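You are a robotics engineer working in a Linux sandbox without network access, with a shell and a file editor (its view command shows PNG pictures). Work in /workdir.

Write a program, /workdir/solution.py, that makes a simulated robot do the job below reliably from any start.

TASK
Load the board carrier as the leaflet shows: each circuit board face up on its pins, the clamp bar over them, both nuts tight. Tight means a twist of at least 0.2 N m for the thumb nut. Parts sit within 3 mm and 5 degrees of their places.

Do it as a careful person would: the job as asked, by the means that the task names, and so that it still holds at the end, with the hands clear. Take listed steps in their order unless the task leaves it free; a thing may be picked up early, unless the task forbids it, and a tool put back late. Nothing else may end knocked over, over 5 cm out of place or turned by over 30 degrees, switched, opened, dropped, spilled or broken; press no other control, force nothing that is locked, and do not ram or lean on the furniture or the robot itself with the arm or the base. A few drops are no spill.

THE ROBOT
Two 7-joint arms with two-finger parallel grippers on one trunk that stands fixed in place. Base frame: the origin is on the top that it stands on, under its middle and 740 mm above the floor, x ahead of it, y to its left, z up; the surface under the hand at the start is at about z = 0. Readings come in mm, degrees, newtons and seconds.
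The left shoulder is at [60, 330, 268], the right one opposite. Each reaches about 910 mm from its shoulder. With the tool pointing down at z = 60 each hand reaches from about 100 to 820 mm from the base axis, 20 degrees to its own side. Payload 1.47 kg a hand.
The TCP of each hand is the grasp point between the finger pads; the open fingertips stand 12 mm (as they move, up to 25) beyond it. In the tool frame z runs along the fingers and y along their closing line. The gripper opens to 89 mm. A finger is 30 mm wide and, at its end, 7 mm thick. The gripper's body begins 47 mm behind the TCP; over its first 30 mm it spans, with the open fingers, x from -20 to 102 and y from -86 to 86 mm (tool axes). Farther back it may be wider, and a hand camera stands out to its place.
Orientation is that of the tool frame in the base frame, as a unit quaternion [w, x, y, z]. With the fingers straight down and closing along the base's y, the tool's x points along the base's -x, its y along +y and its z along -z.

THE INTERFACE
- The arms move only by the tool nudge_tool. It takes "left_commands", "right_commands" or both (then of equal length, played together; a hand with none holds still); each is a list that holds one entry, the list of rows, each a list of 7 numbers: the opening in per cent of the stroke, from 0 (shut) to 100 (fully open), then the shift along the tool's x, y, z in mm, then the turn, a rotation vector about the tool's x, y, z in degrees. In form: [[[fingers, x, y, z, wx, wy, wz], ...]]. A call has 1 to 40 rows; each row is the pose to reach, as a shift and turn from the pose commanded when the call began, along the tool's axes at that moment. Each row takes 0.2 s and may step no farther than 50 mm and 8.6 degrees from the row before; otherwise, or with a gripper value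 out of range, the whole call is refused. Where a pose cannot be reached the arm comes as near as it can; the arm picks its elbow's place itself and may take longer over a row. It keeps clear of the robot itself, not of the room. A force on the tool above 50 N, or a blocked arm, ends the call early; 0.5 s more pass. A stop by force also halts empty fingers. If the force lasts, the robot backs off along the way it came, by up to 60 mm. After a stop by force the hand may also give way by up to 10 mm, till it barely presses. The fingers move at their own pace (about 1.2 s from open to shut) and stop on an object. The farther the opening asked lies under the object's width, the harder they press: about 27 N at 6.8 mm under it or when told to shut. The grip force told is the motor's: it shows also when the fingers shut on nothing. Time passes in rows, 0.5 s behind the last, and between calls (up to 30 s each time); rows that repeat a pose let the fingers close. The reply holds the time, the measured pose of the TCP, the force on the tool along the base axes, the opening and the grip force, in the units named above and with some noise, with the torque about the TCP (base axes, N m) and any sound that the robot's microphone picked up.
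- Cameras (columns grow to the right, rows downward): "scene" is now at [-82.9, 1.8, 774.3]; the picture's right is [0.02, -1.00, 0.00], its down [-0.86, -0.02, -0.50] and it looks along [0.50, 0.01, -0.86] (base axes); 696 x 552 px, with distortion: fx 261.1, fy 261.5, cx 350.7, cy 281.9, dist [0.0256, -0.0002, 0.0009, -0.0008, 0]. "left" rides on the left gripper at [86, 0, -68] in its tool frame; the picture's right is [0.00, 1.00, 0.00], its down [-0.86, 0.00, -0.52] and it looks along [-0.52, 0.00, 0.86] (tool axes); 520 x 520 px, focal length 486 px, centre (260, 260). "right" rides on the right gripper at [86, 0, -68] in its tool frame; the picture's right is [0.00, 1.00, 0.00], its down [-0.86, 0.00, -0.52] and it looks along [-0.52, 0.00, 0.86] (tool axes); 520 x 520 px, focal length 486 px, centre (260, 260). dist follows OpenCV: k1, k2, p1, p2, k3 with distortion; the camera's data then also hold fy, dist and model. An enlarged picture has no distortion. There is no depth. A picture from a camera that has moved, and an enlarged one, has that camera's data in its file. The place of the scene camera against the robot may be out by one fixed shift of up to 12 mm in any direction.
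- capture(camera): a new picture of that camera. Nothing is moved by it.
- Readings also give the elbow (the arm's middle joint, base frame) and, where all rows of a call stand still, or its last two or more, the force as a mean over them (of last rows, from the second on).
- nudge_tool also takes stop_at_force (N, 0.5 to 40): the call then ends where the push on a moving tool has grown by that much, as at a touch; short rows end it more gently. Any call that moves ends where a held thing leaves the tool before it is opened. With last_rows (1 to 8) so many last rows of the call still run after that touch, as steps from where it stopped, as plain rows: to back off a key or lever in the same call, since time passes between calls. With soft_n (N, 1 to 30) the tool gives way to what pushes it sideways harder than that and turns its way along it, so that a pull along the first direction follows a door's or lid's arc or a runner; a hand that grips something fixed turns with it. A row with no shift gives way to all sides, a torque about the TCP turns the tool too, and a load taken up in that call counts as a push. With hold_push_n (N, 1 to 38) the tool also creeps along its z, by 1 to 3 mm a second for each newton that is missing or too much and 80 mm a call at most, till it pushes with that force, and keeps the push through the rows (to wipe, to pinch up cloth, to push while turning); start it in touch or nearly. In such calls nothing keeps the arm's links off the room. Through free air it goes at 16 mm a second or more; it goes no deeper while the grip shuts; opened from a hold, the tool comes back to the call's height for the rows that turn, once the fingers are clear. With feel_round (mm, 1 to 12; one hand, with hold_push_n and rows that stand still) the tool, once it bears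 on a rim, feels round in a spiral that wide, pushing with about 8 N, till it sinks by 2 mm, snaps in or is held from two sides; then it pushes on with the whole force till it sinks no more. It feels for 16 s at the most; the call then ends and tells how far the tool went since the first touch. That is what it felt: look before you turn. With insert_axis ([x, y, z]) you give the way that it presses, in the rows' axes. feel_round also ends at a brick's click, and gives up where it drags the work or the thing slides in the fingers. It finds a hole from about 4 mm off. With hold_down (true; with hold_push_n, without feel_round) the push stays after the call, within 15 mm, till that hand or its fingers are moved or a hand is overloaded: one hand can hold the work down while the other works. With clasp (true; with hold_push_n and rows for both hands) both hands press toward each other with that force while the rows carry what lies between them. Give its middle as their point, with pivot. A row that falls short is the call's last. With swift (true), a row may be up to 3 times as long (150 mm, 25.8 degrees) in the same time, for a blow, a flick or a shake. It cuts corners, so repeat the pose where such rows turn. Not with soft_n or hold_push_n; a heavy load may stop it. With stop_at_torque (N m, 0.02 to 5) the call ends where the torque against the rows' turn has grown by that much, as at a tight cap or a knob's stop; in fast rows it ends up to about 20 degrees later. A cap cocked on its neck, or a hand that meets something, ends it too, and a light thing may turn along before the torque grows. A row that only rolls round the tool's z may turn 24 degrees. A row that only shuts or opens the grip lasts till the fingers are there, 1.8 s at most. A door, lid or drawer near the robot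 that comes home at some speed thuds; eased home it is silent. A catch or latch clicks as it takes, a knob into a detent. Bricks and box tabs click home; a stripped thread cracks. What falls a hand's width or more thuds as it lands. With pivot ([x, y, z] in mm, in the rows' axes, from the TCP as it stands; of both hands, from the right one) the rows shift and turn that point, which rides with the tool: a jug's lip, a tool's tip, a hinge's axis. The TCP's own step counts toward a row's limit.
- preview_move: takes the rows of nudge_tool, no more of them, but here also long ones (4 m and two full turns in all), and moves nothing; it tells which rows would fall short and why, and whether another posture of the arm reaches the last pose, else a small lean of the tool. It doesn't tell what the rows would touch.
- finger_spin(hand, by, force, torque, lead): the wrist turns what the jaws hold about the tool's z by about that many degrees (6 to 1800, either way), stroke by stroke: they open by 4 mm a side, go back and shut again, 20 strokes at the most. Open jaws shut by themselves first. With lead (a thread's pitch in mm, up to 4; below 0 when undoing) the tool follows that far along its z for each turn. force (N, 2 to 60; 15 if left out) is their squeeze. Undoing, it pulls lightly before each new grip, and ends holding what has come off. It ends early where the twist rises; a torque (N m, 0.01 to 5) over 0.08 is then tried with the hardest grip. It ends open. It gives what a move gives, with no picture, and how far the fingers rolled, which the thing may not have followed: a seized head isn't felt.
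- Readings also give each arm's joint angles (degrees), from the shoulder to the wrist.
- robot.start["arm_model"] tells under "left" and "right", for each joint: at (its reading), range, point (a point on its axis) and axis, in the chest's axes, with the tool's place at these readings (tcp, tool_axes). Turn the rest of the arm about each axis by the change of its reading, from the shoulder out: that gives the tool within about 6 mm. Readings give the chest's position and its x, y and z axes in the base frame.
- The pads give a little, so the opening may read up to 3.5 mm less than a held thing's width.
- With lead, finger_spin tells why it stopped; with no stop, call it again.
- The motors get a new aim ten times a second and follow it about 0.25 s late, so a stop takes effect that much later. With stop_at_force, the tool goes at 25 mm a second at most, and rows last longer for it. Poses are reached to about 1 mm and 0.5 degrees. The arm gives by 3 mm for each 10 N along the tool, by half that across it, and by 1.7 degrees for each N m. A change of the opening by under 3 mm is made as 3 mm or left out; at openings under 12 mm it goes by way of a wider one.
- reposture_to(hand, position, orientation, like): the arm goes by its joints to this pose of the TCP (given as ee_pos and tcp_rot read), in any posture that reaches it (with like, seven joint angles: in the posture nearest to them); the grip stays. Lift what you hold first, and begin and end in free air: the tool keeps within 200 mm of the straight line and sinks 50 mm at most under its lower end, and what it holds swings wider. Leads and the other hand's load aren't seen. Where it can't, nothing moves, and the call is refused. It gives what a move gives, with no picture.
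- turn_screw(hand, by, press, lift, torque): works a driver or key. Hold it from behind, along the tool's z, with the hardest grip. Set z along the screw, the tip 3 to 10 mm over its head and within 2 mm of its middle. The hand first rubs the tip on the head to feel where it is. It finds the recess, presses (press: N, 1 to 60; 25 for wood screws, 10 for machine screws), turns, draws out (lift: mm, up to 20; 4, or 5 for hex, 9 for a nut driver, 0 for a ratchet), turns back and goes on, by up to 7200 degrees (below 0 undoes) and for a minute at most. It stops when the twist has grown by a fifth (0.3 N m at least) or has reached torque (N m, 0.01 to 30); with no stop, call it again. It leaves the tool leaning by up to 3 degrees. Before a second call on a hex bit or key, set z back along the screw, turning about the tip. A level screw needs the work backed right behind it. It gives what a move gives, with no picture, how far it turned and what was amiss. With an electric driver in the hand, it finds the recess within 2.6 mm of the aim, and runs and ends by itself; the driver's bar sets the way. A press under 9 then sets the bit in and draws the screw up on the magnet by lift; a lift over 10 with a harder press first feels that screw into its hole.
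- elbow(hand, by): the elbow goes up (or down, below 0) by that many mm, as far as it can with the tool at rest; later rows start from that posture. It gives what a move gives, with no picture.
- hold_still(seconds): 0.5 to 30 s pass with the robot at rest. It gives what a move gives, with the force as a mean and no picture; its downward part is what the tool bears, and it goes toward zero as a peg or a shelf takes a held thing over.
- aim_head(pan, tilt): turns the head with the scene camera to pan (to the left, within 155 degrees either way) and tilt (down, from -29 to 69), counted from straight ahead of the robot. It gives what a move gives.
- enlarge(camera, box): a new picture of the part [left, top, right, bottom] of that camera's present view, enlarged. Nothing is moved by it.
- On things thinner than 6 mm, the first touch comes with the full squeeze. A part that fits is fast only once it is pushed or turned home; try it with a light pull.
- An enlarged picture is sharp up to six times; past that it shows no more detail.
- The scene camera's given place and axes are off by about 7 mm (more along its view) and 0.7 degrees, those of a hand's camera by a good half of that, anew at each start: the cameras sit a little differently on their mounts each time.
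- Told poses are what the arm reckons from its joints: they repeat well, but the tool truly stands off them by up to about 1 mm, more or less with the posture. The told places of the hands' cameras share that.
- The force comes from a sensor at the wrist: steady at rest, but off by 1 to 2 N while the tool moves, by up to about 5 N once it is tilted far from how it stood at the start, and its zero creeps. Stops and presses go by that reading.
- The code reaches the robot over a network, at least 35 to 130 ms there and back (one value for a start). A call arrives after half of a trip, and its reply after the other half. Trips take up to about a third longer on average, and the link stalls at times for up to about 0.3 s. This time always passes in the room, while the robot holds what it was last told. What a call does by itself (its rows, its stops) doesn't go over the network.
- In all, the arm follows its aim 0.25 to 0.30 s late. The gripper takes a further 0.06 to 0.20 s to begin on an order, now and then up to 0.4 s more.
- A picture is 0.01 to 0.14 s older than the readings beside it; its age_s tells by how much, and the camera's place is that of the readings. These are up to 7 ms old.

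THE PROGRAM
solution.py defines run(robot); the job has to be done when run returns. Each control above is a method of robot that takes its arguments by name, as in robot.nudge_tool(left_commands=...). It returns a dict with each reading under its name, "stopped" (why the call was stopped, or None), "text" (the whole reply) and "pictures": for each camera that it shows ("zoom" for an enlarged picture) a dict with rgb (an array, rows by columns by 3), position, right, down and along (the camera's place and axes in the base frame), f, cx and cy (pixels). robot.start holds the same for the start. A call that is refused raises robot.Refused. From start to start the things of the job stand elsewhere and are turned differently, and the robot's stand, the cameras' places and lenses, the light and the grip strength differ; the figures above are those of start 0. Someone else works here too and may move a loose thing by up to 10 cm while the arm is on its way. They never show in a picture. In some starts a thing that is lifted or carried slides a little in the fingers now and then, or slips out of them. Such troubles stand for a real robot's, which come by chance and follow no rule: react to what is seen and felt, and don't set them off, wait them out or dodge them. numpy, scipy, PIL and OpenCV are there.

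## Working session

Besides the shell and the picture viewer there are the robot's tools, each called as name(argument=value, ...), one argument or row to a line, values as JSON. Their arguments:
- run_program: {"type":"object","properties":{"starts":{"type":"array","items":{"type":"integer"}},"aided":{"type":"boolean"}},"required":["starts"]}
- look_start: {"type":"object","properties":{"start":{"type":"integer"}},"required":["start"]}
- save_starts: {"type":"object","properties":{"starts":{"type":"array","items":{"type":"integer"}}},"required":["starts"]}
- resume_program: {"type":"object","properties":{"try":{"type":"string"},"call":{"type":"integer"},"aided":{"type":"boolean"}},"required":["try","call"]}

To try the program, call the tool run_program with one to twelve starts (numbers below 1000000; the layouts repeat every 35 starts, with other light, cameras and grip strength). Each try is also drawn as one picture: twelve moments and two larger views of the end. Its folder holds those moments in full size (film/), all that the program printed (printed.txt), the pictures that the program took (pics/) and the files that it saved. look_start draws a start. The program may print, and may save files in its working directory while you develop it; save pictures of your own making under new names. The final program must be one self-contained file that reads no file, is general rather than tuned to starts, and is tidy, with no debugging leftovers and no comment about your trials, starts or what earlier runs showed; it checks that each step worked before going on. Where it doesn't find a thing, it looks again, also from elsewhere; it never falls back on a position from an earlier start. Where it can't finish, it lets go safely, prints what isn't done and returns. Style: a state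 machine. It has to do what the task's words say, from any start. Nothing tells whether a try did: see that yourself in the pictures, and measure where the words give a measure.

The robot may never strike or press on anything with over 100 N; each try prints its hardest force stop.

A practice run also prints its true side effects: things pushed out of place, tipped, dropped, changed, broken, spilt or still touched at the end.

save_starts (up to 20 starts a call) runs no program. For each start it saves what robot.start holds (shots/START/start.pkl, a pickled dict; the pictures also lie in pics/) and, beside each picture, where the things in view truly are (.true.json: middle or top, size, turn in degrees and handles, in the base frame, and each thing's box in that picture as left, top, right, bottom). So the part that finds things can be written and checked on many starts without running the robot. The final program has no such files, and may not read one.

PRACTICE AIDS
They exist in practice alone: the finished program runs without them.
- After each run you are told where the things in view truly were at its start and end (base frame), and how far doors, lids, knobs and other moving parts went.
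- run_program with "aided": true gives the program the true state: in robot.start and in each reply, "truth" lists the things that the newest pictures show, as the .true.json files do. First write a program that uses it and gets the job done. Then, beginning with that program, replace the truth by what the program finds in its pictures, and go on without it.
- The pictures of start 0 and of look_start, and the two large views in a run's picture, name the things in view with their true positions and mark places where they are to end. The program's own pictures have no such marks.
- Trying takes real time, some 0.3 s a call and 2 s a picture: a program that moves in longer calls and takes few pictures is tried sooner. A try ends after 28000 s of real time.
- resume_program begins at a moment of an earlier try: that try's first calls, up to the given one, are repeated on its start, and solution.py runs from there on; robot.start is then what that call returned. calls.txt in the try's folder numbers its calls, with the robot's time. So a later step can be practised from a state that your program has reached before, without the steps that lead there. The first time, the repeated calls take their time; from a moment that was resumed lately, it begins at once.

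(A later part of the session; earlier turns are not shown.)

```bash
cd /workdir; cat dev/p2.py
```

```text
# ---------------------------------------------------------------- seeing

# How far a fit may take a thing from where it is expected: shift and turn along its level axes.
LEVEL = (20, 20, 0.02, 0.01, 0.01, 20)
RESTING = (20, 20, 0.7, 0.1, 0.1, 20)
SCENE = (20, 20, 10, 0.7, 0.7, 20)
ANYHOW = (20, 20, 8, 12, 12, 20)
BLEED = np.array([0.35, -0.35, 0.35])   # pixels by which light spreads over an edge, by channel


class View:
    """A picture, its camera's pose, and the parts of it that are hidden."""

    def __init__(self, picture, correction=np.eye(4)):
        told = np.eye(4)
        axes = np.c_[picture['right'], picture['down'], picture['along']]
        told[:3, :3], told[:3, 3] = Rotation.from_matrix(axes).as_matrix(), picture['position']
        self.told, self.camera = told, told @ correction
        self.focal = np.array([picture['f'], picture.get('fy', picture['f'])])
        self.centre = np.array([picture['cx'], picture['cy']]) - 0.5
        self.lens = picture.get('dist')
        rgb = cv2.GaussianBlur(np.asarray(picture['rgb'], np.float32), (0, 0), 0.7)
        self.channels = [rgb[..., 1].copy(), rgb[..., 0] - 1.6 * rgb[..., 1], rgb[..., 0].copy()]
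        self.clear = np.zeros(rgb.shape[:2], np.uint8)
        self.clear[3:-3, 3:-3] = 1

    def project(self, points):
        local = (points - self.camera[:3, 3]) @ self.camera[:3, :3]
        flat = local[..., :2] / np.maximum(local[..., 2:], 1.0)
        if self.lens is not None:
            k1, k2, p1, p2, k3 = self.lens
            x, y = np.moveaxis(np.clip(flat, -2.5, 2.5), -1, 0)
            r2 = x * x + y * y
            gain = 1 + k1 * r2 + k2 * r2 ** 2 + k3 * r2 ** 3
            flat = np.stack([x * gain + 2 * p1 * x * y + p2 * (r2 + 2 * x * x),
                             y * gain + p1 * (r2 + 2 * y * y) + 2 * p2 * x * y], -1)
        return flat * self.focal + self.centre

    def hide(self, corners):
        """Ignore from now on what lies behind the convex body with these corners."""
        pixels = np.clip(self.project(corners), -5000, 5000).astype(np.int32)
        cv2.fillConvexPoly(self.clear, cv2.convexHull(pixels), 0)

    def without(self, bodies):
        """A copy of the view in which these bodies are hidden too."""
        view = copy(self)
        view.clear = self.clear.copy()
        for corners in bodies:
            view.hide(corners)
        return view

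    def shows(self, points):
        pixels = np.round(self.project(points)).astype(int)
        columns = np.clip(pixels[..., 0], 0, self.clear.shape[1] - 1)
        return self.clear[np.clip(pixels[..., 1], 0, self.clear.shape[0] - 1), columns] > 0

    def from_above(self, channel, points):
        """The channel's values at a grid of points, and which of them are in view."""
        pixels = self.project(points).astype(np.float32)
        rows, columns = pixels.shape[0] // 2, pixels.shape[1] // 2
        stride = np.linalg.norm(pixels[rows, columns] - pixels[rows, columns - 1])
        image = cv2.GaussianBlur(self.channels[channel], (0, 0), float(np.clip(stride / 2.5, 0.3, 6)))
        return (cv2.remap(image, pixels, None, cv2.INTER_LINEAR, borderMode=cv2.BORDER_REPLICATE),
                cv2.remap(self.clear, pixels, None, cv2.INTER_NEAREST))

    def match(self, shape, pose, reach):
        """Look for each edge sample within `reach` mm of where the pose puts it.

        Gives, for the samples in view: their places, the pixels that they move across their edge
        for each mm, how many pixels away the edge is, and whether one was there at all.
        """
        rows = shape.outline(carry(inverse(pose), self.camera[:3, 3]))
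        points = carry(pose, rows[:, PLACE])
        outward = rows[:, OUTWARD] @ pose[:3, :2].T
        facing = np.einsum('ij,ij->i', self.camera[:3, 3] - points, outward) > 0
        points = points - np.outer(facing * rows[:, WALL], pose[:3, 2])
        pixels = self.project(points)
        slopes = np.stack([self.project(points + 0.1 * axis) - pixels for axis in np.eye(3)], -1) * 10
        along = np.einsum('ijk,ik->ij', slopes, np.cross(pose[:3, 2], outward))
        along /= np.linalg.norm(along, axis=1, keepdims=True) + 1e-9
        across = along[:, ::-1] * (1, -1)
        rate = np.einsum('ij,ijk->ik', across, slopes)
        scale = np.einsum('ij,ij->i', rate, outward)
        way = (np.sign(scale) * rows[:, SIGN])[:, None]
        across, rate, scale = across * way, rate * way, np.abs(scale)
        use = self.shows(points) & (rows[:, LIMIT] >= reach) & (rows[:, LIMIT] * scale > 1.6)
        rows, points, pixels, along, across, rate, scale = (
            a[use] for a in (rows, points, pixels, along, across, rate, scale))

        radius = np.clip(reach * scale, 1.5, 45)
        steps = np.arange(-2 * np.ceil(radius.max(initial=2)) - 2, 2 * np.ceil(radius.max(initial=2)) + 3) / 2
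        profile = np.zeros((len(rows), len(steps)))
        for channel, image in enumerate(self.channels):
            mine = rows[:, CHANNEL] == channel
            for aside in (-1, 0, 1) if mine.any() else ():
                at = (pixels[mine] + aside * along[mine])[:, None] + steps[:, None] * across[mine, None]
                profile[mine] += map_coordinates(image, [at[..., 1], at[..., 0]], order=1, mode='nearest') / 3
        rise, steps = profile[:, 2:] - profile[:, :-2], steps[1:-1]
        before, here, after = rise[:, :-2], rise[:, 1:-1], rise[:, 2:]
        distance = np.abs(steps[1:-1]) / radius[:, None]
        peaks = (here >= before) & (here > after) & (distance <= 1) & (here > rows[:, [CONTRAST]] / 2)
        best = np.arange(len(rows)), np.argmax(peaks * here * (1 - 0.5 * distance ** 2), axis=1)
        bend = np.minimum(before[best] - 2 * here[best] + after[best], -1e-6)
        offset = steps[1:-1][best[1]] + np.clip(0.25 * (before[best] - after[best]) / bend, -0.5, 0.5)
        return points, rate, offset + BLEED[rows[:, CHANNEL].astype(int)], peaks[best]


def motion_rates(points, rate, pivot):
    """How the edges move in the picture with a shift and a turn about the pivot."""
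    return np.c_[rate, np.radians(np.cross(points - pivot, rate))]


def robust_step(rates, offsets, spread, so_far):
    """The step that best explains the offsets, unmoved by strays and held back by `spread`."""
    step, prior = np.zeros(rates.shape[1]), 1 / np.square(spread)
    for _ in range(5):
        misses = offsets - rates @ step
        width = max(0.5, 1.5 * np.median(np.abs(misses)))
        weights = 1 / (width ** 2 + misses ** 2)
        step = np.linalg.solve((rates.T * weights) @ rates + np.diag(prior),
                               (rates.T * weights) @ offsets - prior * so_far)
    return step


def reaches(first):
    return [first] + [r for r in (9, 6, 4, 2.5, 1.8, 1.25, 0.85, 0.7) if r < first]


@dataclass
class Sighting:
    pose: np.ndarray
    score: float    # the share of the edges in view that lie where they should
    seen: float     # the share of all edges that are in view


def judge(shape, pose, views):
    good = count = 0
    for view in views:
        _, _, offsets, found = view.match(shape, pose, 0.7)
        good, count = good + np.sum(found & (np.abs(offsets) < 1.5)), count + len(found)
    points = carry(pose, shape.edges[:, PLACE])
    seen = np.any([view.shows(points) for view in views], axis=0).mean()
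    return Sighting(pose, good / max(count, 1), float(seen))


def fit(shape, pose, views, spread, reach=4.0):
    """Move a pose until the shape's edges lie on those in the views."""
    total, heading = np.zeros(6), np.kron(np.eye(2), turn([0, 0, yaw_of(pose)]))
    for distance in reaches(reach):
        rates, offsets = [], []
        for view in views:
            points, rate, offset, found = view.match(shape, pose, distance)
            rates.append(motion_rates(points[found], rate[found], pose[:3, 3]))
            offsets.append(offset[found])
        if sum(map(len, offsets)) < 10:
            return Sighting(pose, 0.0, 0.0)
        step = robust_step(np.vstack(rates) @ heading, np.concatenate(offsets), spread, total)
        pose, total = stepped(pose, heading @ step), total + step
    return judge(shape, pose, views)


def calibrate(shape, pose, views, spread, mount_spread, wobble):
    """Fit a thing's pose and the mounting error of the camera that took all the views.

    `wobble` is how much each view's told pose may be out besides. Gives the sighting and the
    correction, which multiplies the camera's told pose from the right.
    """
    spread = np.r_[spread, mount_spread, np.tile(wobble, len(views))]
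    total = np.zeros(len(spread))

    def correction(step):
        return stepped(np.eye(4), step)

    for distance in reaches(10.0):
        rates, offsets = [], []
        for index, view in enumerate(views):
            points, rate, offset, found = view.match(shape, pose, distance)
            points, rate, axes = points[found], rate[found], view.camera[:3, :3]
            block = np.zeros((len(points), len(spread)))
            block[:, :6] = motion_rates(points, rate, pose[:3, 3])
            block[:, 6:12] = -motion_rates((points - view.camera[:3, 3]) @ axes, rate @ axes, 0)
            block[:, 12 + 6 * index:18 + 6 * index] = block[:, 6:12]
            rates.append(block)
            offsets.append(offset[found])
        if sum(map(len, offsets)) < 30:
            return Sighting(pose, 0.0, 0.0), np.eye(4)
        step = robust_step(np.vstack(rates), np.concatenate(offsets), spread, total)
        pose, total = stepped(pose, step[:6]), total + step
        for view, own in zip(views, total[12:].reshape(-1, 6)):
            view.camera = view.told @ correction(total[6:12] + own)
    return judge(shape, pose, views), correction(total[6:12])


def grid(region, z, grain):
    """Points over the region (x from, x to, y from, y to); columns run along x, rows along y."""
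    x, y = np.meshgrid(np.arange(region[0], region[1], grain), np.arange(region[2], region[3], grain))
    return np.stack([x, y, np.full(x.shape, z)], -1)


def around(pose, radius):
    x, y = pose[:2, 3]
    return x - radius, x + radius, y - radius, y + radius


def edge_directions(views, channel, points):
    """The direction of the edges at a grid of points, with a length up to 1 for strong ones."""
    total, count = np.zeros(points.shape[:2] + (2,), np.float32), 0
    for view in views:
        image, clear = view.from_above(channel, points)
        clear = cv2.erode(clear, np.ones((3, 3)))[..., None]
        slope = np.stack(np.gradient(cv2.GaussianBlur(image, (0, 0), 0.8))[::-1], -1)
        total += clear * slope / (np.linalg.norm(slope, axis=-1, keepdims=True) + 7)
        count = count + clear
    return cv2.GaussianBlur(total / np.maximum(count, 1), (0, 0), 0.8)


def guesses(shape, views, region, z, count, yaws=None):
    """The level poses in the region at which the shape's edges match the views best."""
    rows, grain = shape.edges[shape.edges[:, LIMIT] > 5], shape.grain
    half = int(np.linalg.norm(rows[:, :2], axis=1).max() / grain) + 2
    height = z + np.mean(rows[:, 2] - rows[:, WALL] / 2)
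    points = grid(np.add(region, np.array([-1, 1, -1, 1]) * half * grain), height, grain)
    channels = sorted(set(rows[:, CHANNEL].astype(int)))
    field = np.concatenate([edge_directions(views, channel, points) for channel in channels], -1)
    if yaws is None:
        yaws = np.arange(0, max(shape.period, 1), min(6.0, 190 / half))
    scores = []
    for yaw in yaws:
        spun = placed(rows, pose_at(yaw=yaw))
        cells = np.round(spun[:, :2] / grain).astype(int) + half
        template = np.zeros((2 * half + 1, 2 * half + 1, field.shape[2]), np.float32)
        for axis in (0, 1):
            layer = 2 * np.searchsorted(channels, rows[:, CHANNEL]) + axis
            np.add.at(template, (cells[:, 1], cells[:, 0], layer), spun[:, 3 + axis] * rows[:, SIGN])
        scores.append(cv2.matchTemplate(field, template, cv2.TM_CCORR) / len(rows))
    best, which = np.max(scores, axis=0), np.argmax(scores, axis=0)
    peaks = np.argwhere((best == maximum_filter(best, 11)) & (best > 0.08))
    peaks = sorted(map(tuple, peaks), key=lambda cell: -best[cell])[:count]
    return [pose_at(*points[row + half, column + half, :2], z, yaws[which[row, column]])
            for row, column in peaks]


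def search(shape, views, region, z, spread=LEVEL, count=3, yaws=None):
    """Sightings of a shape in a region, the best first."""
    found = [fit(shape, start @ pose_at(yaw=yaw) @ turned([roll, 0, 0]), views, spread, 6.0)
             for start, yaw, roll in product(guesses(shape, views, region, z, count, yaws), shape.doubts, shape.rolls)]
    distinct = []
    for sighting in sorted(found, key=lambda s: -s.score * min(1.0, s.seen + 0.3)):
        if all(apart(sighting.pose, other.pose) > 24 for other in distinct):
            distinct.append(sighting)
    return distinct


def red_patches(shape, view):
    """The poses, at any tilt, in which a board would cover one of the red patches of a hand's view."""
    red = np.uint8(view.channels[GREEN] < 0.3 * view.channels[RED] - 20) & view.clear
    patches, _ = cv2.findContours(cv2.morphologyEx(red, cv2.MORPH_CLOSE, np.ones((5, 5))),
                                  cv2.RETR_EXTERNAL, cv2.CHAIN_APPROX_SIMPLE)
    for patch in sorted(patches, key=cv2.contourArea)[-3:]:
        hull = cv2.convexHull(patch)
        if cv2.contourArea(patch) > 400 and len(hull) > 3:
            rays = (cv2.approxPolyN(np.float32(hull), 4).reshape(4, 2) - view.centre) / view.focal
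            for first in range(4):
                _, turns, shifts, _ = cv2.solvePnPGeneric(shape.corners()[[0, 2, 6, 4]], np.roll(rays, first, axis=0),
                                                          np.eye(3), None, flags=cv2.SOLVEPNP_IPPE)
                for vector, shift in zip(turns, shifts):
                    pose = view.camera @ stepped(np.eye(4), np.r_[shift[:, 0], np.degrees(vector[:, 0])])
                    if pose[2, 2] > 0.3 and -30 < pose[2, 3] < 80:
                        yield pose


def find_leaflet(view, region):
    """The leaflet's pose, from the middle of its lower edge; None if it isn't seen."""
    foot = Shape(LEAFLET.edges[LEAFLET.edges[:, 1] < 45], grain=3.0)
    starts = guesses(foot, [view], region, 0.0, 8, np.arange(-135, -44, 1.5))
    found = [fit(LEAFLET, start @ turned([LEAFLET_RISE, 0, 0]), [view],
                 np.array([30, 30, 2, 1, 1, 10]), 20.0) for start in starts]
    best = max(found, key=lambda s: s.score, default=None)
    return best.pose if best and best.score > 0.55 else None


def find_bench_edge(view):
    """The y of the bench's left edge, where the cabinet stands; None if it isn't seen."""
    points = grid((400, 720, 420, 860), 0.0, 2.0)
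    image, _ = view.from_above(GREEN, points)
    fall = -np.median(np.gradient(np.log(cv2.GaussianBlur(image, (0, 0), 1.5) + 10), axis=0), axis=1)
    clear = np.flatnonzero(fall > max(0.025, 0.6 * fall.max()))
    return float(points[clear[0], 0, 1]) if len(clear) else None
```

```bash
cd /workdir; cat dev/p3.py
```

```text
# ---------------------------------------------------------------- the arms and the room

PARKED = np.array([70.0, 0.0, -60.0, 75.0, 0.0, 105.0, 0.0])
STROKE = 89.0
LEAST_ROOM = 6.0
ROLL_LIMIT = 155.0


class Setback(Exception):
    """A step didn't work."""


def tip_reach(opening):
    """How far the fingertips stand beyond the TCP."""
    return float(np.interp(opening, [0, 27, 34, 41, 50, 58, 67, 89],
                           [24.2, 25.0, 24.6, 24.1, 22.7, 21.3, 19.4, 12.3]))


def spins(axis, angles):
    return Rotation.from_rotvec(np.outer(angles, axis), degrees=True).as_matrix()


def times(matrices, vectors):
    return np.einsum('...ij,...j->...i', matrices, vectors)


class Chain:
    """The kinematics of an arm, for many postures at once."""

    def __init__(self, model, chest):
        self.range = np.array(model['range'], float)
        self.points = np.array(model['point'], float) + chest
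        self.axes = np.array([axis / np.linalg.norm(axis) for axis in np.array(model['axis'], float)])
        self.tool = np.eye(4)
        self.tool[:3, :3], self.tool[:3, 3] = np.transpose(model['tool_axes']), model['tcp'] + chest
        self.tool, self.points, self.axes = (a[0] for a in self.forward(-np.array([model['at']])))
        self.signs = np.sign(self.axes[np.arange(7), [2, 1, 2, 1, 2, 1, 2]])

    def forward(self, postures):
        """The tool's poses, and a point on each joint's axis and that axis."""
        frames, points, axes = np.tile(np.eye(4), (len(postures), 1, 1)), [], []
        for axis, point, angles in zip(self.axes, self.points, postures.T):
            points.append(frames[:, :3, :3] @ point + frames[:, :3, 3])
            axes.append(frames[:, :3, :3] @ axis)
            link = np.tile(np.eye(4), (len(postures), 1, 1))
            link[:, :3, :3] = spins(axis, angles)
            link[:, :3, 3] = point - link[:, :3, :3] @ point
            frames = frames @ link
        return frames @ self.tool, np.stack(points, 1), np.stack(axes, 1)

    def postures(self, pose):
        """The postures that reach a pose, by stepping through the last joint's range."""
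        y_axis, z_axis = np.eye(3)[1:]
        shoulder, elbow, wrist, flange = self.points[[0, 3, 4, 6]]
        upper, fore = shoulder - elbow, wrist - elbow
        last = np.arange(-156.0, 157.0, 2.0)
        hand = pose @ inverse(self.tool)
        link = hand[:3, :3] @ spins(self.axes[6], -last)
        span = times(link.transpose(0, 2, 1), shoulder - carry(hand, flange)) - (wrist - flange)
        cosine = (upper @ upper + fore @ fore - np.sum(span ** 2, 1)) / (
            2 * np.linalg.norm(upper) * np.linalg.norm(fore))
        bend = np.degrees(np.arctan2(upper[0], upper[2]) - np.arctan2(fore[0], fore[2])
                          - np.arccos(np.clip(cosine, -1, 1))) % 360
        folded = spins(y_axis, -bend) @ upper - fore
        sine = -span[:, 1] / (folded[:, 0] + 1e-9)
        roll = np.degrees(np.arcsin(np.clip(sine, -1, 1)))
        rolled = times(spins(z_axis, -roll), folded)
        pitch = wrap(np.degrees(np.arctan2(rolled[:, 0], rolled[:, 2]) - np.arctan2(span[:, 0], span[:, 2])))
        arm = link @ (spins(y_axis, bend) @ spins(z_axis, roll) @ spins(y_axis, pitch)).transpose(0, 2, 1)
        found = np.vstack([np.c_[
            np.degrees(np.arctan2(side * arm[:, 1, 2], side * arm[:, 0, 2])),
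            side * np.degrees(np.arccos(np.clip(arm[:, 2, 2], -1, 1))),
            np.degrees(np.arctan2(side * arm[:, 2, 1], -side * arm[:, 2, 0])),
            bend, roll, pitch, last * self.signs[6]] * self.signs for side in (1, -1)])
        inside = np.all((found > self.range[:, 0] + 8) & (found < self.range[:, 1] - 8), axis=1)
        return found[inside & np.tile((np.abs(cosine) < 0.97) & (np.abs(sine) < 0.9), 2)]


def gaps(balls, others):
    """For each set of balls (x, y, z, radius), its least distance from the others."""
    offsets = balls[..., :, None, :3] - others[..., None, :, :3]
    distances = np.sqrt(np.einsum('...i,...i->...', offsets, offsets))
    return (distances - balls[..., :, None, 3] - others[..., None, :, 3]).min(axis=(-1, -2))


class Room:
    """What the arms must keep off: the cabinet, the back wall, the leaflet and the head's post."""
    POST = np.array([(0, 0, 20, 54), (0, 0, 60, 45), (-40, 0, 100, 30), (-80, 0, 105, 35), (-110, 0, 774, 100)]
                    + [(x, y, 97, 12) for x in (10, 28, 45, 62) for y in (-15, 15)]
                    + [(22 - z / 4, 0, z, 26) for z in range(125, 700, 40)], float)

    def __init__(self):
        self.cabinet, self.leaflet, self.carrier, self.pan = 480.0, None, None, 3.0

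    def post(self, pan):
        """Balls round the post, which turns with the head."""
        return np.c_[carry(pose_at(yaw=pan), self.POST[:, :3]), self.POST[:, 3]]

    def clearance(self, balls):
        places, radii = balls[..., :3], balls[..., 3]
        distance = np.minimum(self.cabinet - places[..., 1], BENCH_FAR - places[..., 0])
        if self.leaflet is not None:
            face = carry(inverse(self.leaflet), places)
            behind = carry(inverse(level(self.leaflet, 0)), places)[..., 1] - LEAFLET_DEEP
            off = np.maximum.reduce([face[..., 2], behind, places[..., 2] - LEAFLET_TALL])
            beside = np.abs(face[..., 0]) - LEAFLET_WIDE / 2
            distance = np.minimum(distance, np.hypot(np.maximum(off, 0), np.maximum(beside, 0)))
        return np.minimum((distance - radii).min(axis=-1), gaps(balls, self.post(self.pan)))

    def headroom(self, balls):
        """How high each set of balls stays over the carrier and the lower things round it."""
        tops = STUD_TOP
        if self.carrier is not None:
            beside = np.abs(carry(inverse(self.carrier), balls[..., :3])[..., :2]) - np.divide(CARRIER_SIZE, 2)
            tops = np.where(beside.max(axis=-1) < balls[..., 3], STUD_TOP, NUT_TALL)
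        return (balls[..., 2] - balls[..., 3] - tops).min(axis=-1)


@dataclass
class Plan:
    cost: float
    posture: np.ndarray


class Rig:
    """The robot, with its newest readings."""

    def __init__(self, robot):
        self.robot, self.readings, self.room = robot, robot.start, Room()
        self.arms = {side: Arm(self, side) for side in ('left', 'right')}

    def call(self, control, **arguments):
        try:
            reply = getattr(self.robot, control)(**arguments)
        except self.robot.Refused as refusal:
            raise Setback(f'{control} was refused: {refusal}') from refusal
        if 'left_ee_pos' in reply:
            self.readings = reply
        return reply

    def picture(self, camera, box=None):
        if box is None:
            return self.call('capture', camera=camera)['pictures'][camera]
        return self.call('enlarge', camera=camera, box=[int(b) for b in box])['pictures']['zoom']


class Arm:
    """One arm with its gripper and its camera."""

    def __init__(self, rig, side):
        self.rig, self.side, self.out = rig, side, 1 if side == 'left' else -1
        self.chain = Chain(rig.readings['arm_model'][side], np.array(rig.readings['chest position']))
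        self.fingers, self.aim = 100.0, self.pose   # as last commanded
        self.base = pose_at(*self.chain.points[0, :2])
        self.mount = np.eye(4)          # the camera's mounting error
        self.load = np.zeros((0, 4))    # balls round what is held, in the tool's frame

    def reading(self, name):
        return np.array(self.rig.readings[f'{self.side}_{name}'], float)

    @property
    def other(self):
        return self.rig.arms['right' if self.side == 'left' else 'left']

    @property
    def posture(self):
        return self.reading('joint angles')

    @property
    def opening(self):
        return float(self.reading('opening'))

    @property
    def pose(self):
        pose = np.eye(4)
        pose[:3, :3] = Rotation.from_quat(np.roll(self.reading('tcp_rot'), -1)).as_matrix()
        pose[:3, 3] = self.reading('ee_pos')
        return pose

    def body(self, postures, opening, load):
        """The tool's poses, and balls round the arm's trunk end, its middle, the hand and the fingers."""
        tools, points, axes = self.chain.forward(np.atleast_2d(postures))
        shoulder, top, elbow, wrist = (points[:, i] for i in (1, 2, 3, 4))
        plate, housing, cuff = (self.out * d * axes[:, i] for i, d in ((1, -75), (3, 78), (5, 68)))
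        upper, fore = top - shoulder, axes[:, 4] * -self.out

        def on_arm(*pairs):
            return np.stack([np.c_[place, np.full(len(place), radius)] for place, radius in pairs], 1)

        def on_tool(*groups):
            balls = np.vstack(groups)
            places = balls[:, :3] @ tools[:, :3, :3].transpose(0, 2, 1) + tools[:, None, :3, 3]
            return np.concatenate([places, np.broadcast_to(balls[:, 3:], (*places.shape[:2], 1))], -1)

        trunk = on_arm(*[(shoulder - (0, 0, down), 74) for down in (0, 60, 120, 180, 240)],
                       *[(shoulder + plate + t * upper, 58) for t in (0, 0.22, 0.44)],
                       *[(shoulder + t * upper, 50) for t in (0.55, 0.78)])
        middle = on_arm((top, 50), (elbow, 52), (elbow + housing, 62),
                        ((elbow + housing + wrist - 240 * fore) / 2, 55),
                        *[(wrist - back * fore, 46) for back in (0, 130, 190, 250)],
                        (wrist + cuff, 46), (wrist + 0.8 * cuff - 70 * fore, 40))
        finger, knuckle = opening / 2 + 6, 40 + 0.3 * opening
        hand = on_tool([(0, s * knuckle, -62, 20) for s in (-1, 1)], [(3, s * 25, -75, 32) for s in (-1, 1)],
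                       [(0, s * 16, -120, 38) for s in (-1, 1)], [(90, 0, -72, 26), (55, 0, -105, 16)],
                       [(0, 0, -168, 42), (0, -55, -162, 14), (0, 0, -210, 45), (0, 0, -250, 45)])
        fingers = on_tool([(x, s * finger, z, 12) for s in (-1, 1) for x in (-7, 7) for z in (12, -8)],
                          [(0, s * (finger + 3), -28, 19) for s in (-1, 1)], load)
        return tools, trunk, middle, hand, fingers

    def balls(self, posture):
        return np.vstack([group[0] for group in self.body(posture, self.opening, self.load)[1:]])

    def clearance(self, postures, opening, load, other_posture):
        """The least room that each posture leaves, and the tool's poses."""
        tools, trunk, middle, hand, fingers = self.body(postures, opening, load)
        high, end = np.concatenate([middle, hand], 1), np.concatenate([hand, fingers], 1)
        moving = np.concatenate([trunk[:, 5:], middle, end], 1)
        return np.minimum.reduce([
            self.rig.room.clearance(moving), gaps(end, trunk), gaps(moving, self.other.balls(other_posture)),
            2 * self.rig.room.headroom(high)]), tools

    def options(self, pose, opening, load):
        """The postures that reach a pose while the other arm is parked, and what each costs."""
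        postures = self.chain.postures(pose)
        if not len(postures):
            return postures, np.zeros(0)
        room, _ = self.clearance(postures, opening, load, PARKED)
        beyond = np.maximum(np.abs(postures[:, [0, 2, 3, 6]]) - (120, 100, 164, 125), 0) / (20, 20, 5, 20)
        cost = (postures[:, 4] / 30) ** 2 + (np.maximum(50 - room, 0) / 14) ** 2 + (beyond ** 2).sum(axis=1)
        return postures, np.where(room > LEAST_ROOM, cost, np.inf)

    def plan(self, poses, opening, load=np.zeros((0, 4)), near=None):
        """The best posture for the first pose from which the others are in easy reach, or None."""
        first, cost = self.options(poses[0], opening, load)
        weights = np.array([0.2, 1, 0.2, 1, 2, 1, 0.0])
        for pose in poses[1:]:
            postures, more = self.options(pose, opening, load)
            if not len(first) or not len(postures):
                return None
            changes = np.abs(first[:, None] - postures) @ weights
            cost = cost + more[changes.argmin(axis=1)] + (np.maximum(changes.min(axis=1) - 40, 0) / 10) ** 2
        if not np.isfinite(cost).any():
            return None
        change = np.abs(first - (self.posture if near is None else near))
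        best = np.argmin(cost / len(poses) + change[:, :3].sum(axis=1) / 150)
        return Plan(float(cost[best] / len(poses)), first[best])

    def way_cost(self, postures):
        """What a way through these postures costs; infinite if it isn't clear."""
        path = np.vstack([np.linspace(a, b, int(np.abs(b - a).max() / 4) + 3)
                          for a, b in zip(postures, postures[1:])])
        room, tools = self.clearance(path, self.opening, self.load, self.other.posture)
        heights = tools[:, 2, 3]
        if room.min() < min(LEAST_ROOM, room[0] - 1) or heights.min() < min(heights[0], heights[-1]) - 5:
            return np.inf
        rise = heights.max() - max(heights[0], heights[-1]) if len(self.load) else 0
        return len(postures) + (max(min(35, room[0], room[-1]) - room.min(), 0) / 8) ** 2 + rise / 20

    def stop_off(self, posture, pull, height):
        """A posture like this one, with the tool at a height and drawn toward the open middle."""
        pose = self.chain.forward(posture[None])[0][0]
        pose[:2, 3] += pull * ((350, 60 * self.out) - pose[:2, 3])
        pose[2, 3] = height
        postures, cost = self.options(pose, self.opening, self.load)
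        if not np.isfinite(cost).any():
            return posture
        return postures[np.argmin(cost + np.abs(postures - posture).sum(axis=1) / 25)]

    def route(self, goal):
        """The postures by which to get to the goal."""
        start = self.posture
        if self.way_cost([start, goal]) < 3:
            return [goal]
        ends = self.chain.forward(np.array([start, goal]))[0][:, 2, 3]
        ways = [[goal]]
        for shares in ([0.5], [0.3, 0.7], [0.05, 0.5, 0.95]):
            ways += [[self.stop_off(start + t * (goal - start), pull, np.interp(t, (0, 1), ends) + lift)
                      for t in shares] + [goal] for pull in (0, 0.3, 0.7) for lift in (5, 60, 180)]
            costs = [self.way_cost([start] + way) for way in ways]
            if min(costs) < len(shares) + 5:
                break
        if not np.isfinite(min(costs)):
            raise Setback(f'the {self.side} arm has no clear way')
        return ways[int(np.argmin(costs))]

    def reposture(self, posture):
        """Go by the joints to a posture. If that is refused, come down on it from above, or go in two legs."""
        pose = self.chain.forward(posture[None])[0][0]
        orientation = np.roll(Rotation.from_matrix(pose[:3, :3]).as_quat(), 1).tolist()
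        for lift in (0, 15, 35, 70):
            try:
                reply = self.rig.call('reposture_to', hand=self.side, orientation=orientation,
                                      position=raised(pose, lift)[:3, 3].tolist(), like=posture.tolist())
            except Setback as refusal:
                dbg('print', 'refused', self.posture, posture, lift, refusal)
                continue
            dbg('go', self, posture, pose, reply)
            self.aim = self.pose if reply['stopped'] else raised(pose, lift)
            if reply['stopped']:
                raise Setback(f'the {self.side} arm was stopped: {reply["stopped"]}')
            if lift:
                self.glide(pose)
            return
        if np.abs(posture - self.posture).max() < 30:
            raise Setback(f'the {self.side} arm finds no way')
        self.reposture((self.posture + posture) / 2)
        self.reposture(posture)

    def go(self, goal):
        for posture in self.route(goal):
            self.reposture(posture)

    def park(self):
        parked = self.chain.forward(PARKED[None])[0][0]
        if np.abs(self.pose - parked).max() > 20 or np.abs(self.posture - PARKED)[3:].max() > 10:
            self.go(PARKED)

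    def travel(self, plan):
        """Make way with the other arm and go to a planned posture."""
        self.other.park()
        self.go(plan.posture)
        reply = self.rig.call('hold_still', seconds=0.5)
        dbg('move', self, self.aim, reply)

    def nudge(self, steps, **options):
        rows = [[self.fingers, *map(float, step)] for step in steps]
        return self.rig.call('nudge_tool', **{f'{self.side}_commands': [rows]}, **options)

    def move(self, target, pace=20.0, **options):
        """Go straight to a pose nearby, `pace` mm a row. Gives why it stopped short, or None."""
        start = self.aim
        step = as_step(inverse(start) @ target)
        count = int(np.clip(np.ceil(max(np.linalg.norm(step[:3]) / pace, np.linalg.norm(step[3:]) / 6)), 1, 38))
        reply = self.nudge(np.outer([*np.arange(1, count + 1) / count, 1], step), **options)
        dbg('move', self, target, reply)
        self.aim = target
        if reply['stopped']:
            share = step[:3] @ (inverse(start) @ self.pose)[:3, 3] / max(step[:3] @ step[:3], 1e-6)
            self.aim = start @ stepped(np.eye(4), np.clip(share, 0, 1) * step)
        if np.linalg.norm(self.aim[:3, 3] - self.pose[:3, 3]) > 3:
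            self.aim = self.pose
        return reply['stopped']

    def glide(self, target, pace=20.0):
        """Go straight to a pose nearby through free air."""
        stopped = self.move(target, pace)
        if stopped or np.linalg.norm(self.pose[:3, 3] - target[:3, 3]) > 6:
            raise Setback(f'the {self.side} hand fell short: {stopped}')

    def rise(self, height):
        """Go straight up to a height."""
        if self.aim[2, 3] < height - 1:
            self.glide(raised(self.aim, height - self.aim[2, 3]))

    def free_roll(self, sense, opening, posture):
        """How far the hand can roll about its z from a posture: clockwise for 1, back for -1."""
        angles = np.arange(0.0, 2 * ROLL_LIMIT, 5)
        postures = posture - np.outer(angles, np.eye(7)[6]) * self.out * sense
        room, _ = self.clearance(postures, opening, self.load[:0], PARKED)
        free = (room > min(LEAST_ROOM, room[0] - 0.2)) & (-self.out * sense * postures[:, 6] <= ROLL_LIMIT)
        return float(angles[np.argmin(np.r_[free[1:], False])])

    def roll(self, angle, pitch=0.0, **options):
        """Roll about the tool's z, following a thread. Gives the angle gone, and why it stopped short."""
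        count, wrist = int(np.ceil(abs(angle) / 24)), self.posture[6]
        shares = [*np.arange(1, count + 1) / count, 1, 1]
        reply = self.nudge(np.outer(shares, [0, 0, pitch * angle / 360, 0, 0, angle]), **options)
        if reply['stopped']:
            roughly = self.out * (wrist - self.posture[6])
            angle = roughly + wrap(yaw_of(inverse(self.aim) @ self.pose) - roughly)
        self.aim = self.aim @ pose_at(z=pitch * angle / 360, yaw=angle)
        dbg('roll', self, angle, reply)
        return angle, reply['stopped']

    def set_opening(self, opening):
        self.fingers = float(np.clip(opening / STROKE * 100, 0, 100))
        reply = self.nudge(np.zeros((3, 6)))
        dbg('grip', self, opening, reply)

    def look(self):
        """A view of the hand's camera, without the fingers."""
        view = View(self.rig.picture(self.side), self.mount)
        inner, tip = self.opening / 2 - 0.5, tip_reach(self.opening) + 2
        for side in (-1, 1):
            view.hide(carry(self.pose, [(x, side * (inner + y), z) for x in (-17, 17) for y, z in (
                (0, tip), (10, tip), (17, tip - 14), (22, -20), (0, -20))]))
        dbg('view', self.side, view)
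        return view
```

```bash
cd /workdir; sed -n 1,420p dev/p4.py
```

```text
# ---------------------------------------------------------------- the job

@dataclass
class Handling:
    """How a part that lies in a certain way is found and taken."""
    tops: tuple             # heights at which its top may be found, the usual one first
    lying: tuple            # the spread of a fit when it lies free
    good: float             # the score from which it is believed to be seen
    fair: float             # and from which it is believed to be still there
    yaws: dict              # of the hand against the part, and what each costs
    depth: float            # of the fingertips under its top
    floor: float            # the deepest that the corner of a leaning fingertip may go
    least: float            # the least bite that holds it
    leans: tuple = (0, 15, -15, 28, -28)    # of the hand, the best first; above 0 its camera rises
    shifts: tuple = (0,)    # of the fingertips from its middle, along the tool's x
    aside: float = 0.0      # how far along the tool's x the camera looks at it from
    entry: float = 0.0      # how far over its seat it meets the pins or studs
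    gripped: tuple = ANYHOW     # the spread of a fit when it is held in the usual grip
    flip: tuple = ()        # if it lies the wrong way: the turn of the hand from upright that tips it over
    handicap: float = 0.0   # by how much it must outscore the other ways of lying


BAR_TOP = PAD_TOP + BOARD_THICK + BAR_THICK
BOARD = Handling((REST_TOP + BOARD_THICK, BOARD_THICK, PIN_TOP), ANYHOW, 0.7, 0.55,
                 {90: 0, -90: 0, 0: 3, 180: 3}, 7.5, 10, 1, shifts=(0, 8, -8, 16, -16),
                 entry=PIN_TOP - PAD_TOP, gripped=(0.7, 20, 8, 12, 4, 1.5))
BAR = Handling((BAR_THICK, BAR_TOP), (20, 20, 8, 0.1, 3, 20), 0.78, 0.7, {0: 0, 180: 0}, 9, 9, 2, aside=110,
               entry=STUD_TOP - BAR_TOP + BAR_THICK, gripped=(0.01, 20, 8, 0.1, 12, 20))
NUT = Handling((NUT_TALL, NUT_TALL + BAR_TOP), (20, 20, 8, 0.1, 0.1, 20), 0.62, 0.52,
               dict.fromkeys(range(0, 360, 30), 0), 11.5, 15, 3, entry=STUD_TOP - BAR_TOP)
FALLEN_NUT = replace(NUT, good=0.72, fair=0.55, leans=(-28, -15, 0, 15), flip=(0, 62, 0))
LYING_NUT = replace(FALLEN_NUT, tops=(2 * HEAD_RADIUS, 42, 60), lying=(20, 20, 8, 0.1, 0.1, 40),
                    yaws={0: 0}, depth=24, floor=26, least=15, shifts=(3,))
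HANDLING = {
    **dict.fromkeys(BOARD_SIZES, BOARD),
    **{f'{kind} overturned': replace(BOARD, good=0.88, fair=0.6, leans=(-28, -22), flip=(0, 80, 0), handicap=0.35)
       for kind in BOARD_SIZES},
    'bar': BAR,
    'bar askew': replace(BAR, tops=(20, 40), lying=(20, 20, 8, 5, 3, 20), good=0.7, fair=0.55, flip=(0, 0, 0),
                         handicap=0.05),
    'bar on its side': replace(BAR, tops=(28, 55), depth=12, floor=12, least=4, leans=(0,), flip=(40, 0, 0)),
    'nut': NUT,
    'nut overturned': replace(FALLEN_NUT, depth=16.5, floor=18, least=10),
    'nut on its side': LYING_NUT,
    'nut leaning': replace(LYING_NUT, flip=(0, 38, 0), handicap=0.05)}
LOOK_HEIGHT = 60.0
SAFE_HEIGHT = 110.0
PLAY = 9.0                  # by how much the fingers open wider than the part, and are told to shut narrower
# Points in a finger, from its opening of PLAY to its grip: across it, outward, and from its tip.
FINGER = np.array([(x, y, z) for x in range(-15, 16, 3) for y in (1, 6, 11.5, 18.5) for z in range(0, -31, -5)
                   if y < 12 or z <= -10])
SEATED = 2.8                # how far over its seat a part may stop
FEELS = [(0, 0, 0), (0, 0.7, 0), (0, -0.7, 0), (0.7, 0, 0), (-0.7, 0, 0), (0, 0, 0.3), (0, 0, -0.3),
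         (1.6, 0, 0), (-1.6, 0, 0), (0, 1.6, 0), (0, -1.6, 0)]     # shifts and turns to try where it catches
PITCH = 1.0
SNUG, FIRM, TIGHT = 0.1, 0.23, 0.45     # N m
PATIENCE = 12               # setbacks in a row
MOST_TRIES = 30             # of going for one part
MOST_TIME = 2000.0


@dataclass
class Grip:
    way: tuple          # the hand's yaw, lean and shift
    pose: np.ndarray    # of the tool, in the part's frame
    width: float
    endwise: bool       # a board is held by its ends
    grounded: bool      # the fingertips meet something before their full depth
    cost: float


@dataclass(eq=False)
class Part:
    name: str
    kind: str
    seat: np.ndarray            # in the carrier's frame
    side: int = 0               # where it waits: 1 on the left, -1 on the right
    home: np.ndarray = None     # where it was first seen
    place: np.ndarray = None    # where it was last known to be
    form: str = None            # its kind, and how it lies there unless that is the right way up
    seen: bool = False
    done: bool = False
    tight: bool = False

    @property
    def shape(self):
        return SHAPES[self.form or self.kind]

    @property
    def handling(self):
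        return HANDLING[self.form or self.kind]

    def note(self, place, form):
        self.place, self.form, self.seen = place, form, True
        self.home = place if self.home is None else self.home

    def grip(self, way, ground):
        """The grip with the hand at this yaw, lean and shift, as deep as the ground lets the fingers go."""
        (yaw, lean, shift), handling = way, self.handling
        width, length = self.shape.size[:2][::1 if yaw % 180 == 90 else -1]
        facing = pose_at(yaw=yaw) @ FINGERS_DOWN
        depth = min(handling.depth, handling.floor - 15 * abs(np.sin(np.radians(lean))))
        tips = pose_at(shift, 0, depth) @ turned([0, lean, 0])
        fingers = np.vstack([(FINGER + (0, width / 2, 0)) * (1, side, 1) for side in (-1, 1)])
        lift = max(ground.depths(carry(self.place @ facing @ tips, fingers)).max() / self.place[2, 2], 0)
        tips = raised(tips, -lift)

        # A fingertip's corner catches a low edge; its rounded end rides up over it.
        along, _, under = carry(tips, np.linspace((-15, 0, 0), (15, 0, 0), 31)).T
        beside = np.abs(along) < (length / 2 - 2 if self.shape.period else 4)
        bite = under[beside].max(initial=0) - (0 if lean and beside[under.argmax()] else 2)
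        cost = np.inf
        if bite >= handling.least:
            cost = (handling.yaws[yaw] + abs(lean - handling.leans[0]) / 4 + abs(shift) / 40
                    + 12 / (1 + bite - handling.least) ** 2 + (along[beside & (under > 0)].mean() / 10) ** 2)
        return Grip(way, facing @ tips @ pose_at(z=-tip_reach(width)), width, handling.yaws[yaw] > 0, lift > 0, cost)

    def load(self, in_hand):
        """Balls round the part, in the tool's frame."""
        wide, long, _ = self.shape.size
        places = np.unique([(t * max(wide - long, 0) / 2, 0, -5) for t in np.linspace(-1, 1, 9)], axis=0)
        return np.c_[carry(in_hand, places), np.full(len(places), np.hypot(min(wide, long), long) / 2)]

    def alike(self, pose):
        """This pose, and the others in which the part looks the same."""
        return [pose @ pose_at(yaw=yaw) for yaw in np.arange(0, 360, self.shape.period or 30)]

    def off(self, pose, other):
        """By how many mm and degrees two poses of the part differ."""
        step = min((as_step(inverse(other) @ each) for each in self.alike(pose)), key=lambda s: abs(s[5]))
        return np.linalg.norm(step[:3]), np.linalg.norm(step[3:] if self.shape.period else step[3:5])


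def visit(pose, aside):
    """The tool's poses for work at a pose: where it looks from, the pose itself, and its way out."""
    return [pose @ pose_at(aside, 0, -LOOK_HEIGHT), pose, pose @ pose_at(z=-LOOK_HEIGHT)]


class State(Enum):
    SURVEY = auto()
    CALIBRATE = auto()
    LOCATE = auto()
    CHOOSE = auto()
    REVIEW = auto()
    HUNT = auto()
    APPROACH = auto()
    GRASP = auto()
    CARRY = auto()
    INSERT = auto()
    STAGE = auto()
    TURN_OVER = auto()
    WIND = auto()
    VERIFY = auto()
    RECOVER = auto()
    PUT_BACK = auto()
    FINISH = auto()


class Job:
    """The state machine. Each state is the method of its name, and gives the next state."""

    def __init__(self, robot):
        self.rig = Rig(robot)
        self.arms = list(self.rig.arms.values())
        self.parts = [Part(f'{kind} board on pad {index + 1}', kind, pad_seat(index), side)
                      for index, (kind, _, _, side) in enumerate(PADS)]
        self.parts += [Part('clamp bar', 'bar', BAR_SEAT), Part('first nut', 'nut', nut_seat(-1)),
                       Part('second nut', 'nut', nut_seat(1))]
        self.boards, self.bar, self.nuts = self.parts[:-3], self.parts[-3], self.parts[-2:]
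        self.part = self.arm = self.grip = self.in_hand = self.carrier = self.scene_error = None
        self.scene, self.reviewed = [], False
        self.misses = []        # kinds and places where a close look found no such part
        self.tried = []         # the ways in which the part has been gone for, and where
        self.setbacks = 0
        self.free_twist = 0.0   # what the torque sensor reads with open fingers

    def run(self, state=State.SURVEY):
        while state is not State.FINISH and self.rig.readings['clock'] < MOST_TIME:
            dbg('state', state, self)
            try:
                state = getattr(self, state.name.lower())()
            except Setback as setback:
                print(f'{state.name.lower()}: {setback}')
                self.setbacks += 1
                state = State.RECOVER if self.setbacks <= PATIENCE else State.FINISH
        dbg('state', State.FINISH, self)
        self.finish()

    def seat(self, part):
        return self.carrier @ part.seat

    def carrier_shape(self):
        return carrier_shape([i for i, board in enumerate(self.boards) if board.done])

    def ground(self):
        """What the fingers may meet besides the part: the carrier, the rests and the other parts."""
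        boxes = [(self.carrier, CARRIER_SIZE)] + [(level(self.seat(nut), STUD_TOP), (6, 6)) for nut in self.nuts]
        for board in self.boards:
            size, pad = np.array(BOARD_SIZES[board.kind]), level(self.seat(board), PAD_TOP)
            boxes += [(pad, size - PAD_INSET)]
            boxes += [(pad @ pose_at(*hole, PIN_TOP - PAD_TOP), (6, 6)) for hole in board_holes(*size)]
            if board.home is not None:
                boxes += [(level(board.home, REST_PLATE), REST_CELL),
                          (level(board.home, REST_TOP), size - REST_INSET)]
        return Ground(boxes + [(part.place, part.shape.size[:2]) for part in self.parts
                               if part is not self.part and part.home is not None])

    # ------------------------------------------------------------ finding

    def photograph(self):
        """The scene camera's whole view, and the bench in three enlarged pieces."""
        whole = View(self.rig.picture('scene'))
        views = [whole]
        for y in (-330, 40, 410):
            pixels = whole.project(np.array([(x, y + dy, 0) for x in (60, 700) for dy in (-210, 210)]))
            box = np.r_[np.maximum(pixels.min(0), 0), np.minimum(pixels.max(0), whole.clear.shape[::-1])]
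            views.append(View(self.rig.picture('scene', box)))
        for view in views:
            view.camera = view.told @ (np.eye(4) if self.scene_error is None else self.scene_error)
            dbg('view', 'scene', view)
        return views

    def survey(self):
        """Clear the view and find the carrier."""
        calibrated, room, left = self.scene_error is not None, self.rig.room, self.rig.arms['left']
        if not calibrated:
            room.cabinet = max(room.cabinet, (left.balls(left.posture) @ (0, 1, 0, 1)).max() + 15)
        for arm in self.arms:
            arm.park()
        if not calibrated:
            self.rig.call('aim_head', pan=room.pan, tilt=60 + 4 * (self.setbacks % 3))
        self.scene = self.photograph()
        shape, views = self.carrier_shape(), self.scene[1:]
        found = [fit(shape, self.carrier, views, RESTING, 6.0)] if calibrated else []
        if not found or found[0].score < 0.8:
            found += search(shape, views, (120, 560, -280, 380), PLATE_TOP, RESTING if calibrated else SCENE)
        best = max(found, key=lambda sighting: sighting.score, default=None)
        dbg('fit', 'carrier', shape, best, self.scene[2])
        if best is None or best.score < 0.65:
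            raise Setback("the carrier isn't seen")
        self.carrier = level(best.pose, PLATE_TOP) if calibrated else best.pose
        if calibrated:
            return State.LOCATE
        return State.SURVEY if self.turn_post_away() else State.CALIBRATE

    def turn_post_away(self):
        """Choose another pan if the post's bracket would be in the way of turning a nut."""
        room = self.rig.room
        studs = np.array([(*self.seat(nut)[:2, 3], 97, 0) for nut in self.nuts])
        pan = next((pan for pan in (room.pan, 20, -20, 35, -35) if gaps(studs, room.post(pan)) > 54), room.pan)
        changed, room.pan = pan != room.pan, pan
        return changed

    def map_room(self):
        room, edge = self.rig.room, find_bench_edge(self.scene[0])
        leaflet = find_leaflet(self.scene[0], (420, 640, -300, 320))
        room.cabinet = 480.0 if edge is None else edge
        room.leaflet = room.leaflet if leaflet is None else leaflet
        dbg('print', 'room', room.cabinet, room.leaflet is not None and as_step(level(room.leaflet, 0)))

    def calibrate(self):
        """Learn how the three cameras sit, from their views of the empty carrier."""
        self.map_room()
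        seen, self.carrier = self.carrier, level(self.carrier, PLATE_TOP)
        for arm in self.arms[::-1]:
            self.arm = arm
            self.calibrate_hand()
        self.scene_error = inverse(self.scene[0].told) @ self.carrier @ inverse(seen) @ self.scene[0].camera
        dbg('print', 'scene error', as_step(self.scene_error))
        for view in self.scene:
            view.camera = view.told @ self.scene_error
        self.map_room()
        self.rig.room.carrier = self.carrier
        for part in self.parts:
            part.place = pose_at(y=400 * part.side) @ self.seat(part)
        self.setbacks = 0
        return State.LOCATE

    def calibrate_hand(self):
        arm, plans = self.arm, []
        for yaw in range(0, 360, 20):
            pose = pose_at(*self.carrier[:2, 3], 165 + 10 * self.setbacks, yaw) @ FINGERS_DOWN @ pose_at(x=70)
            plans += filter(None, [arm.plan([pose], STROKE)])
        plans = sorted((plan for plan in plans if plan.cost < 4), key=lambda plan: plan.posture[6])
        if len(plans) < 5:
            raise Setback(f"the {arm.side} hand can't get round the carrier")
        views, arm.mount = [], np.eye(4)
        for index in np.linspace(0, len(plans) - 1, 4).round().astype(int):
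            arm.travel(plans[index])
            views.append(arm.look())
        shape = self.carrier_shape()
        found = search(shape, views[:1], around(self.carrier, 50), PLATE_TOP, RESTING, 1,
                       yaw_of(self.carrier) + np.arange(-4, 5))
        sighting, mount = calibrate(shape, level(found[0].pose if found else self.carrier, PLATE_TOP), views,
                                    np.array([30, 30, 0.05, 0.01, 0.01, 20]),
                                    np.array([4, 4, 4, 0.4, 0.4, 0.4]), np.array([0.15] * 3 + [0.03] * 3))
        dbg('fit', 'carrier', shape, sighting, views[0])
        dbg('print', 'mount', arm.side, as_step(mount))
        if sighting.score < 0.75:
            raise Setback(f"the {arm.side} camera can't be calibrated")
        arm.mount, self.carrier = mount, sighting.pose

    def bench(self):
        """The region in which the parts may lie."""
        cabinet = self.rig.room.cabinet
        return 70, 700, max(cabinet - BENCH_WIDE, -580), min(cabinet, 660)

    def leaflet_body(self):
        """The leaflet's corners, in a list that is empty if it wasn't found. Its pictures look like parts."""
        leaflet = self.rig.room.leaflet
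        return [] if leaflet is None else [carry(leaflet, LEAFLET.corners() + (0, LEAFLET_LONG / 2, 0))]

    def locate(self):
        """Find the loose parts in the scene camera's views."""
        views = [view.without(self.leaflet_body()) for view in self.scene[1:]]
        loose = [part for part in self.parts if not part.done]
        kinds = sorted({part.kind for part in loose})
        found = [(sighting, kind) for kind in kinds
                 for sighting in search(SHAPES[kind], views, self.bench(), HANDLING[kind].tops[0], RESTING, 6)]
        dbg('print', 'found', [(k[:3], *np.round(as_step(s.pose)[[0, 1, 5]]).astype(int).tolist(), round(float(s.score), 2)) for s, k in found if s.score > 0.8])
        known = [(part.kind, self.seat(part)) for part in self.parts if part.done] + self.misses
        poses = {kind: [] for kind in kinds}
        for sighting, kind in sorted(found, key=lambda pair: -pair[0].score):
            rivals = [place for other, place in known if (other == 'bar') == (kind == 'bar')]
            if sighting.score > 0.85 and sighting.seen > 0.5 and all(apart(sighting.pose, r) > 24 for r in rivals):
                poses[kind].append(sighting.pose)
                known.append((kind, sighting.pose))
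        for kind in kinds:
            parts = [part for part in loose if part.kind == kind]
            distances = np.array([[apart(part.place, pose) for pose in poses[kind]] for part in parts])
            pairs = dict(zip(*linear_sum_assignment(distances)))
            for index, part in enumerate(parts):
                part.seen = False
                if index in pairs:
                    part.note(poses[kind][pairs[index]], kind)
        return State.CHOOSE

    def review(self):
        """Before the bar covers them, check that all the boards are still in their seats."""
        self.survey()
        for board in self.boards:
            sighting = fit(board.shape, self.seat(board), self.scene[1:], LEVEL, 4.0)
            dbg('print', 'review', board.name, sighting.score, sighting.seen, board.off(sighting.pose, self.seat(board)))
            board.done = sighting.score > 0.7 and board.off(sighting.pose, self.seat(board))[0] < 2.5
        self.reviewed = all(board.done for board in self.boards)
        return State.LOCATE

    def candidates(self, view, near, radius):
        """Sightings of the part, however it lies, within a radius of a pose; each with its form."""
        part = self.part
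        family = self.nuts if part in self.nuts else self.boards if part in self.boards else []
        view = view.without(self.leaflet_body() + [carry(other.place, other.shape.corners(3)) for other in family
                                                   if other is not part and (other.done or other.seen)])
        for reach in (2.5, 9.0):
            yield fit(part.shape, part.place, [view], part.handling.lying, reach), part.form or part.kind
        for form in (form for form in HANDLING if form.startswith(part.kind)):
            shape, spread = SHAPES[form], HANDLING[form].lying
            if part in self.boards:
                yield from ((fit(shape, pose, [view], spread), form) for pose in red_patches(shape, view))
            if part not in self.boards or form == part.kind:    # by its outline, a board's back looks like a pad
                yield from ((sighting, form) for top in HANDLING[form].tops
                            for sighting in search(shape, [view], around(near, radius), top, spread))

    def sight(self, view, near, radius):
        """Look for the part in a hand's view and note how it lies. Gives whether it is there."""
        part, ground, believed = self.part, self.ground(), []
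        for sighting, form in self.candidates(view, near, radius):
            pose, handling = sighting.pose, HANDLING[form]
            depths = ground.depths(carry(pose, SHAPES[form].underside()))
            astray = max(-depths.max(), np.percentile(depths, 80))      # afloat, or sunk in the ground
            merit = sighting.score - 0.012 * max(astray - 2, 0) - 0.2 * (1 - sighting.seen) * (part is not self.bar)
            expected = part.seen and form == part.form and max(part.off(pose, near)) < 5
            dbg('candidate', form, sighting, merit)
            if merit > (handling.fair if expected else handling.good) and sighting.seen > 0.45:
                believed.append((merit - handling.handicap, pose, form))
                if expected and believed[-1][0] > 0.95:
                    break
        dbg('sightings', view)
        if not believed:
            return False
        merit, pose, form = max(believed, key=itemgetter(0))
        if tilt_of(pose) < 3:
            top = next((top for top in HANDLING[form].tops if abs(top - pose[2, 3]) < 2), pose[2, 3])
            pose = level(fit(SHAPES[form], level(pose, top), [view], LEVEL, 1.8).pose, top)
        dbg('fit', form.replace(' ', '_'), SHAPES[form], Sighting(pose, merit, 1), view)
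        part.note(pose, form)
        return True

    def hunt(self):
        """Look for the part with the hands' cameras: where it was from three sides, then all over the bench."""
        _, _, right, left = self.bench()
        spots = [pose_at(x, y) for x in (170, 370, 570) for y in np.linspace(right + 100, left - 100, 6)]
        spots = 3 * [self.part.place] + sorted(spots, key=lambda spot: apart(spot, self.part.place))
        for count, spot in enumerate(spots):
            looks = []
            for arm, aside in product(self.arms, (0, 40, -40, 80, -80, 130, -130, 180)):
                heading = 120 * count + 50 * self.setbacks + aside
                plan = arm.plan([pose_at(*spot[:2, 3], 210, heading) @ FINGERS_DOWN @ pose_at(x=80)], STROKE)
                looks += [(plan.cost + apart(spot, arm.base) / 150 + abs(aside) / 20, plan, arm)] if plan else []
            if not looks:
                continue
            _, plan, self.arm = min(looks, key=itemgetter(0))
            self.arm.set_opening(STROKE)
            self.arm.travel(plan)
            if self.sight(self.arm.look(), spot, 150):
                self.misses = []
                return State.APPROACH
        raise Setback(f"the {self.part.name} isn't seen anywhere")

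    def doubt(self, why):
        """Stop believing in the part's place."""
        self.part.seen = False
        self.misses.append((self.part.kind, self.part.place))
        return Setback(f'the {self.part.name} {why}')

    # ------------------------------------------------------------ taking

    def choose(self):
```

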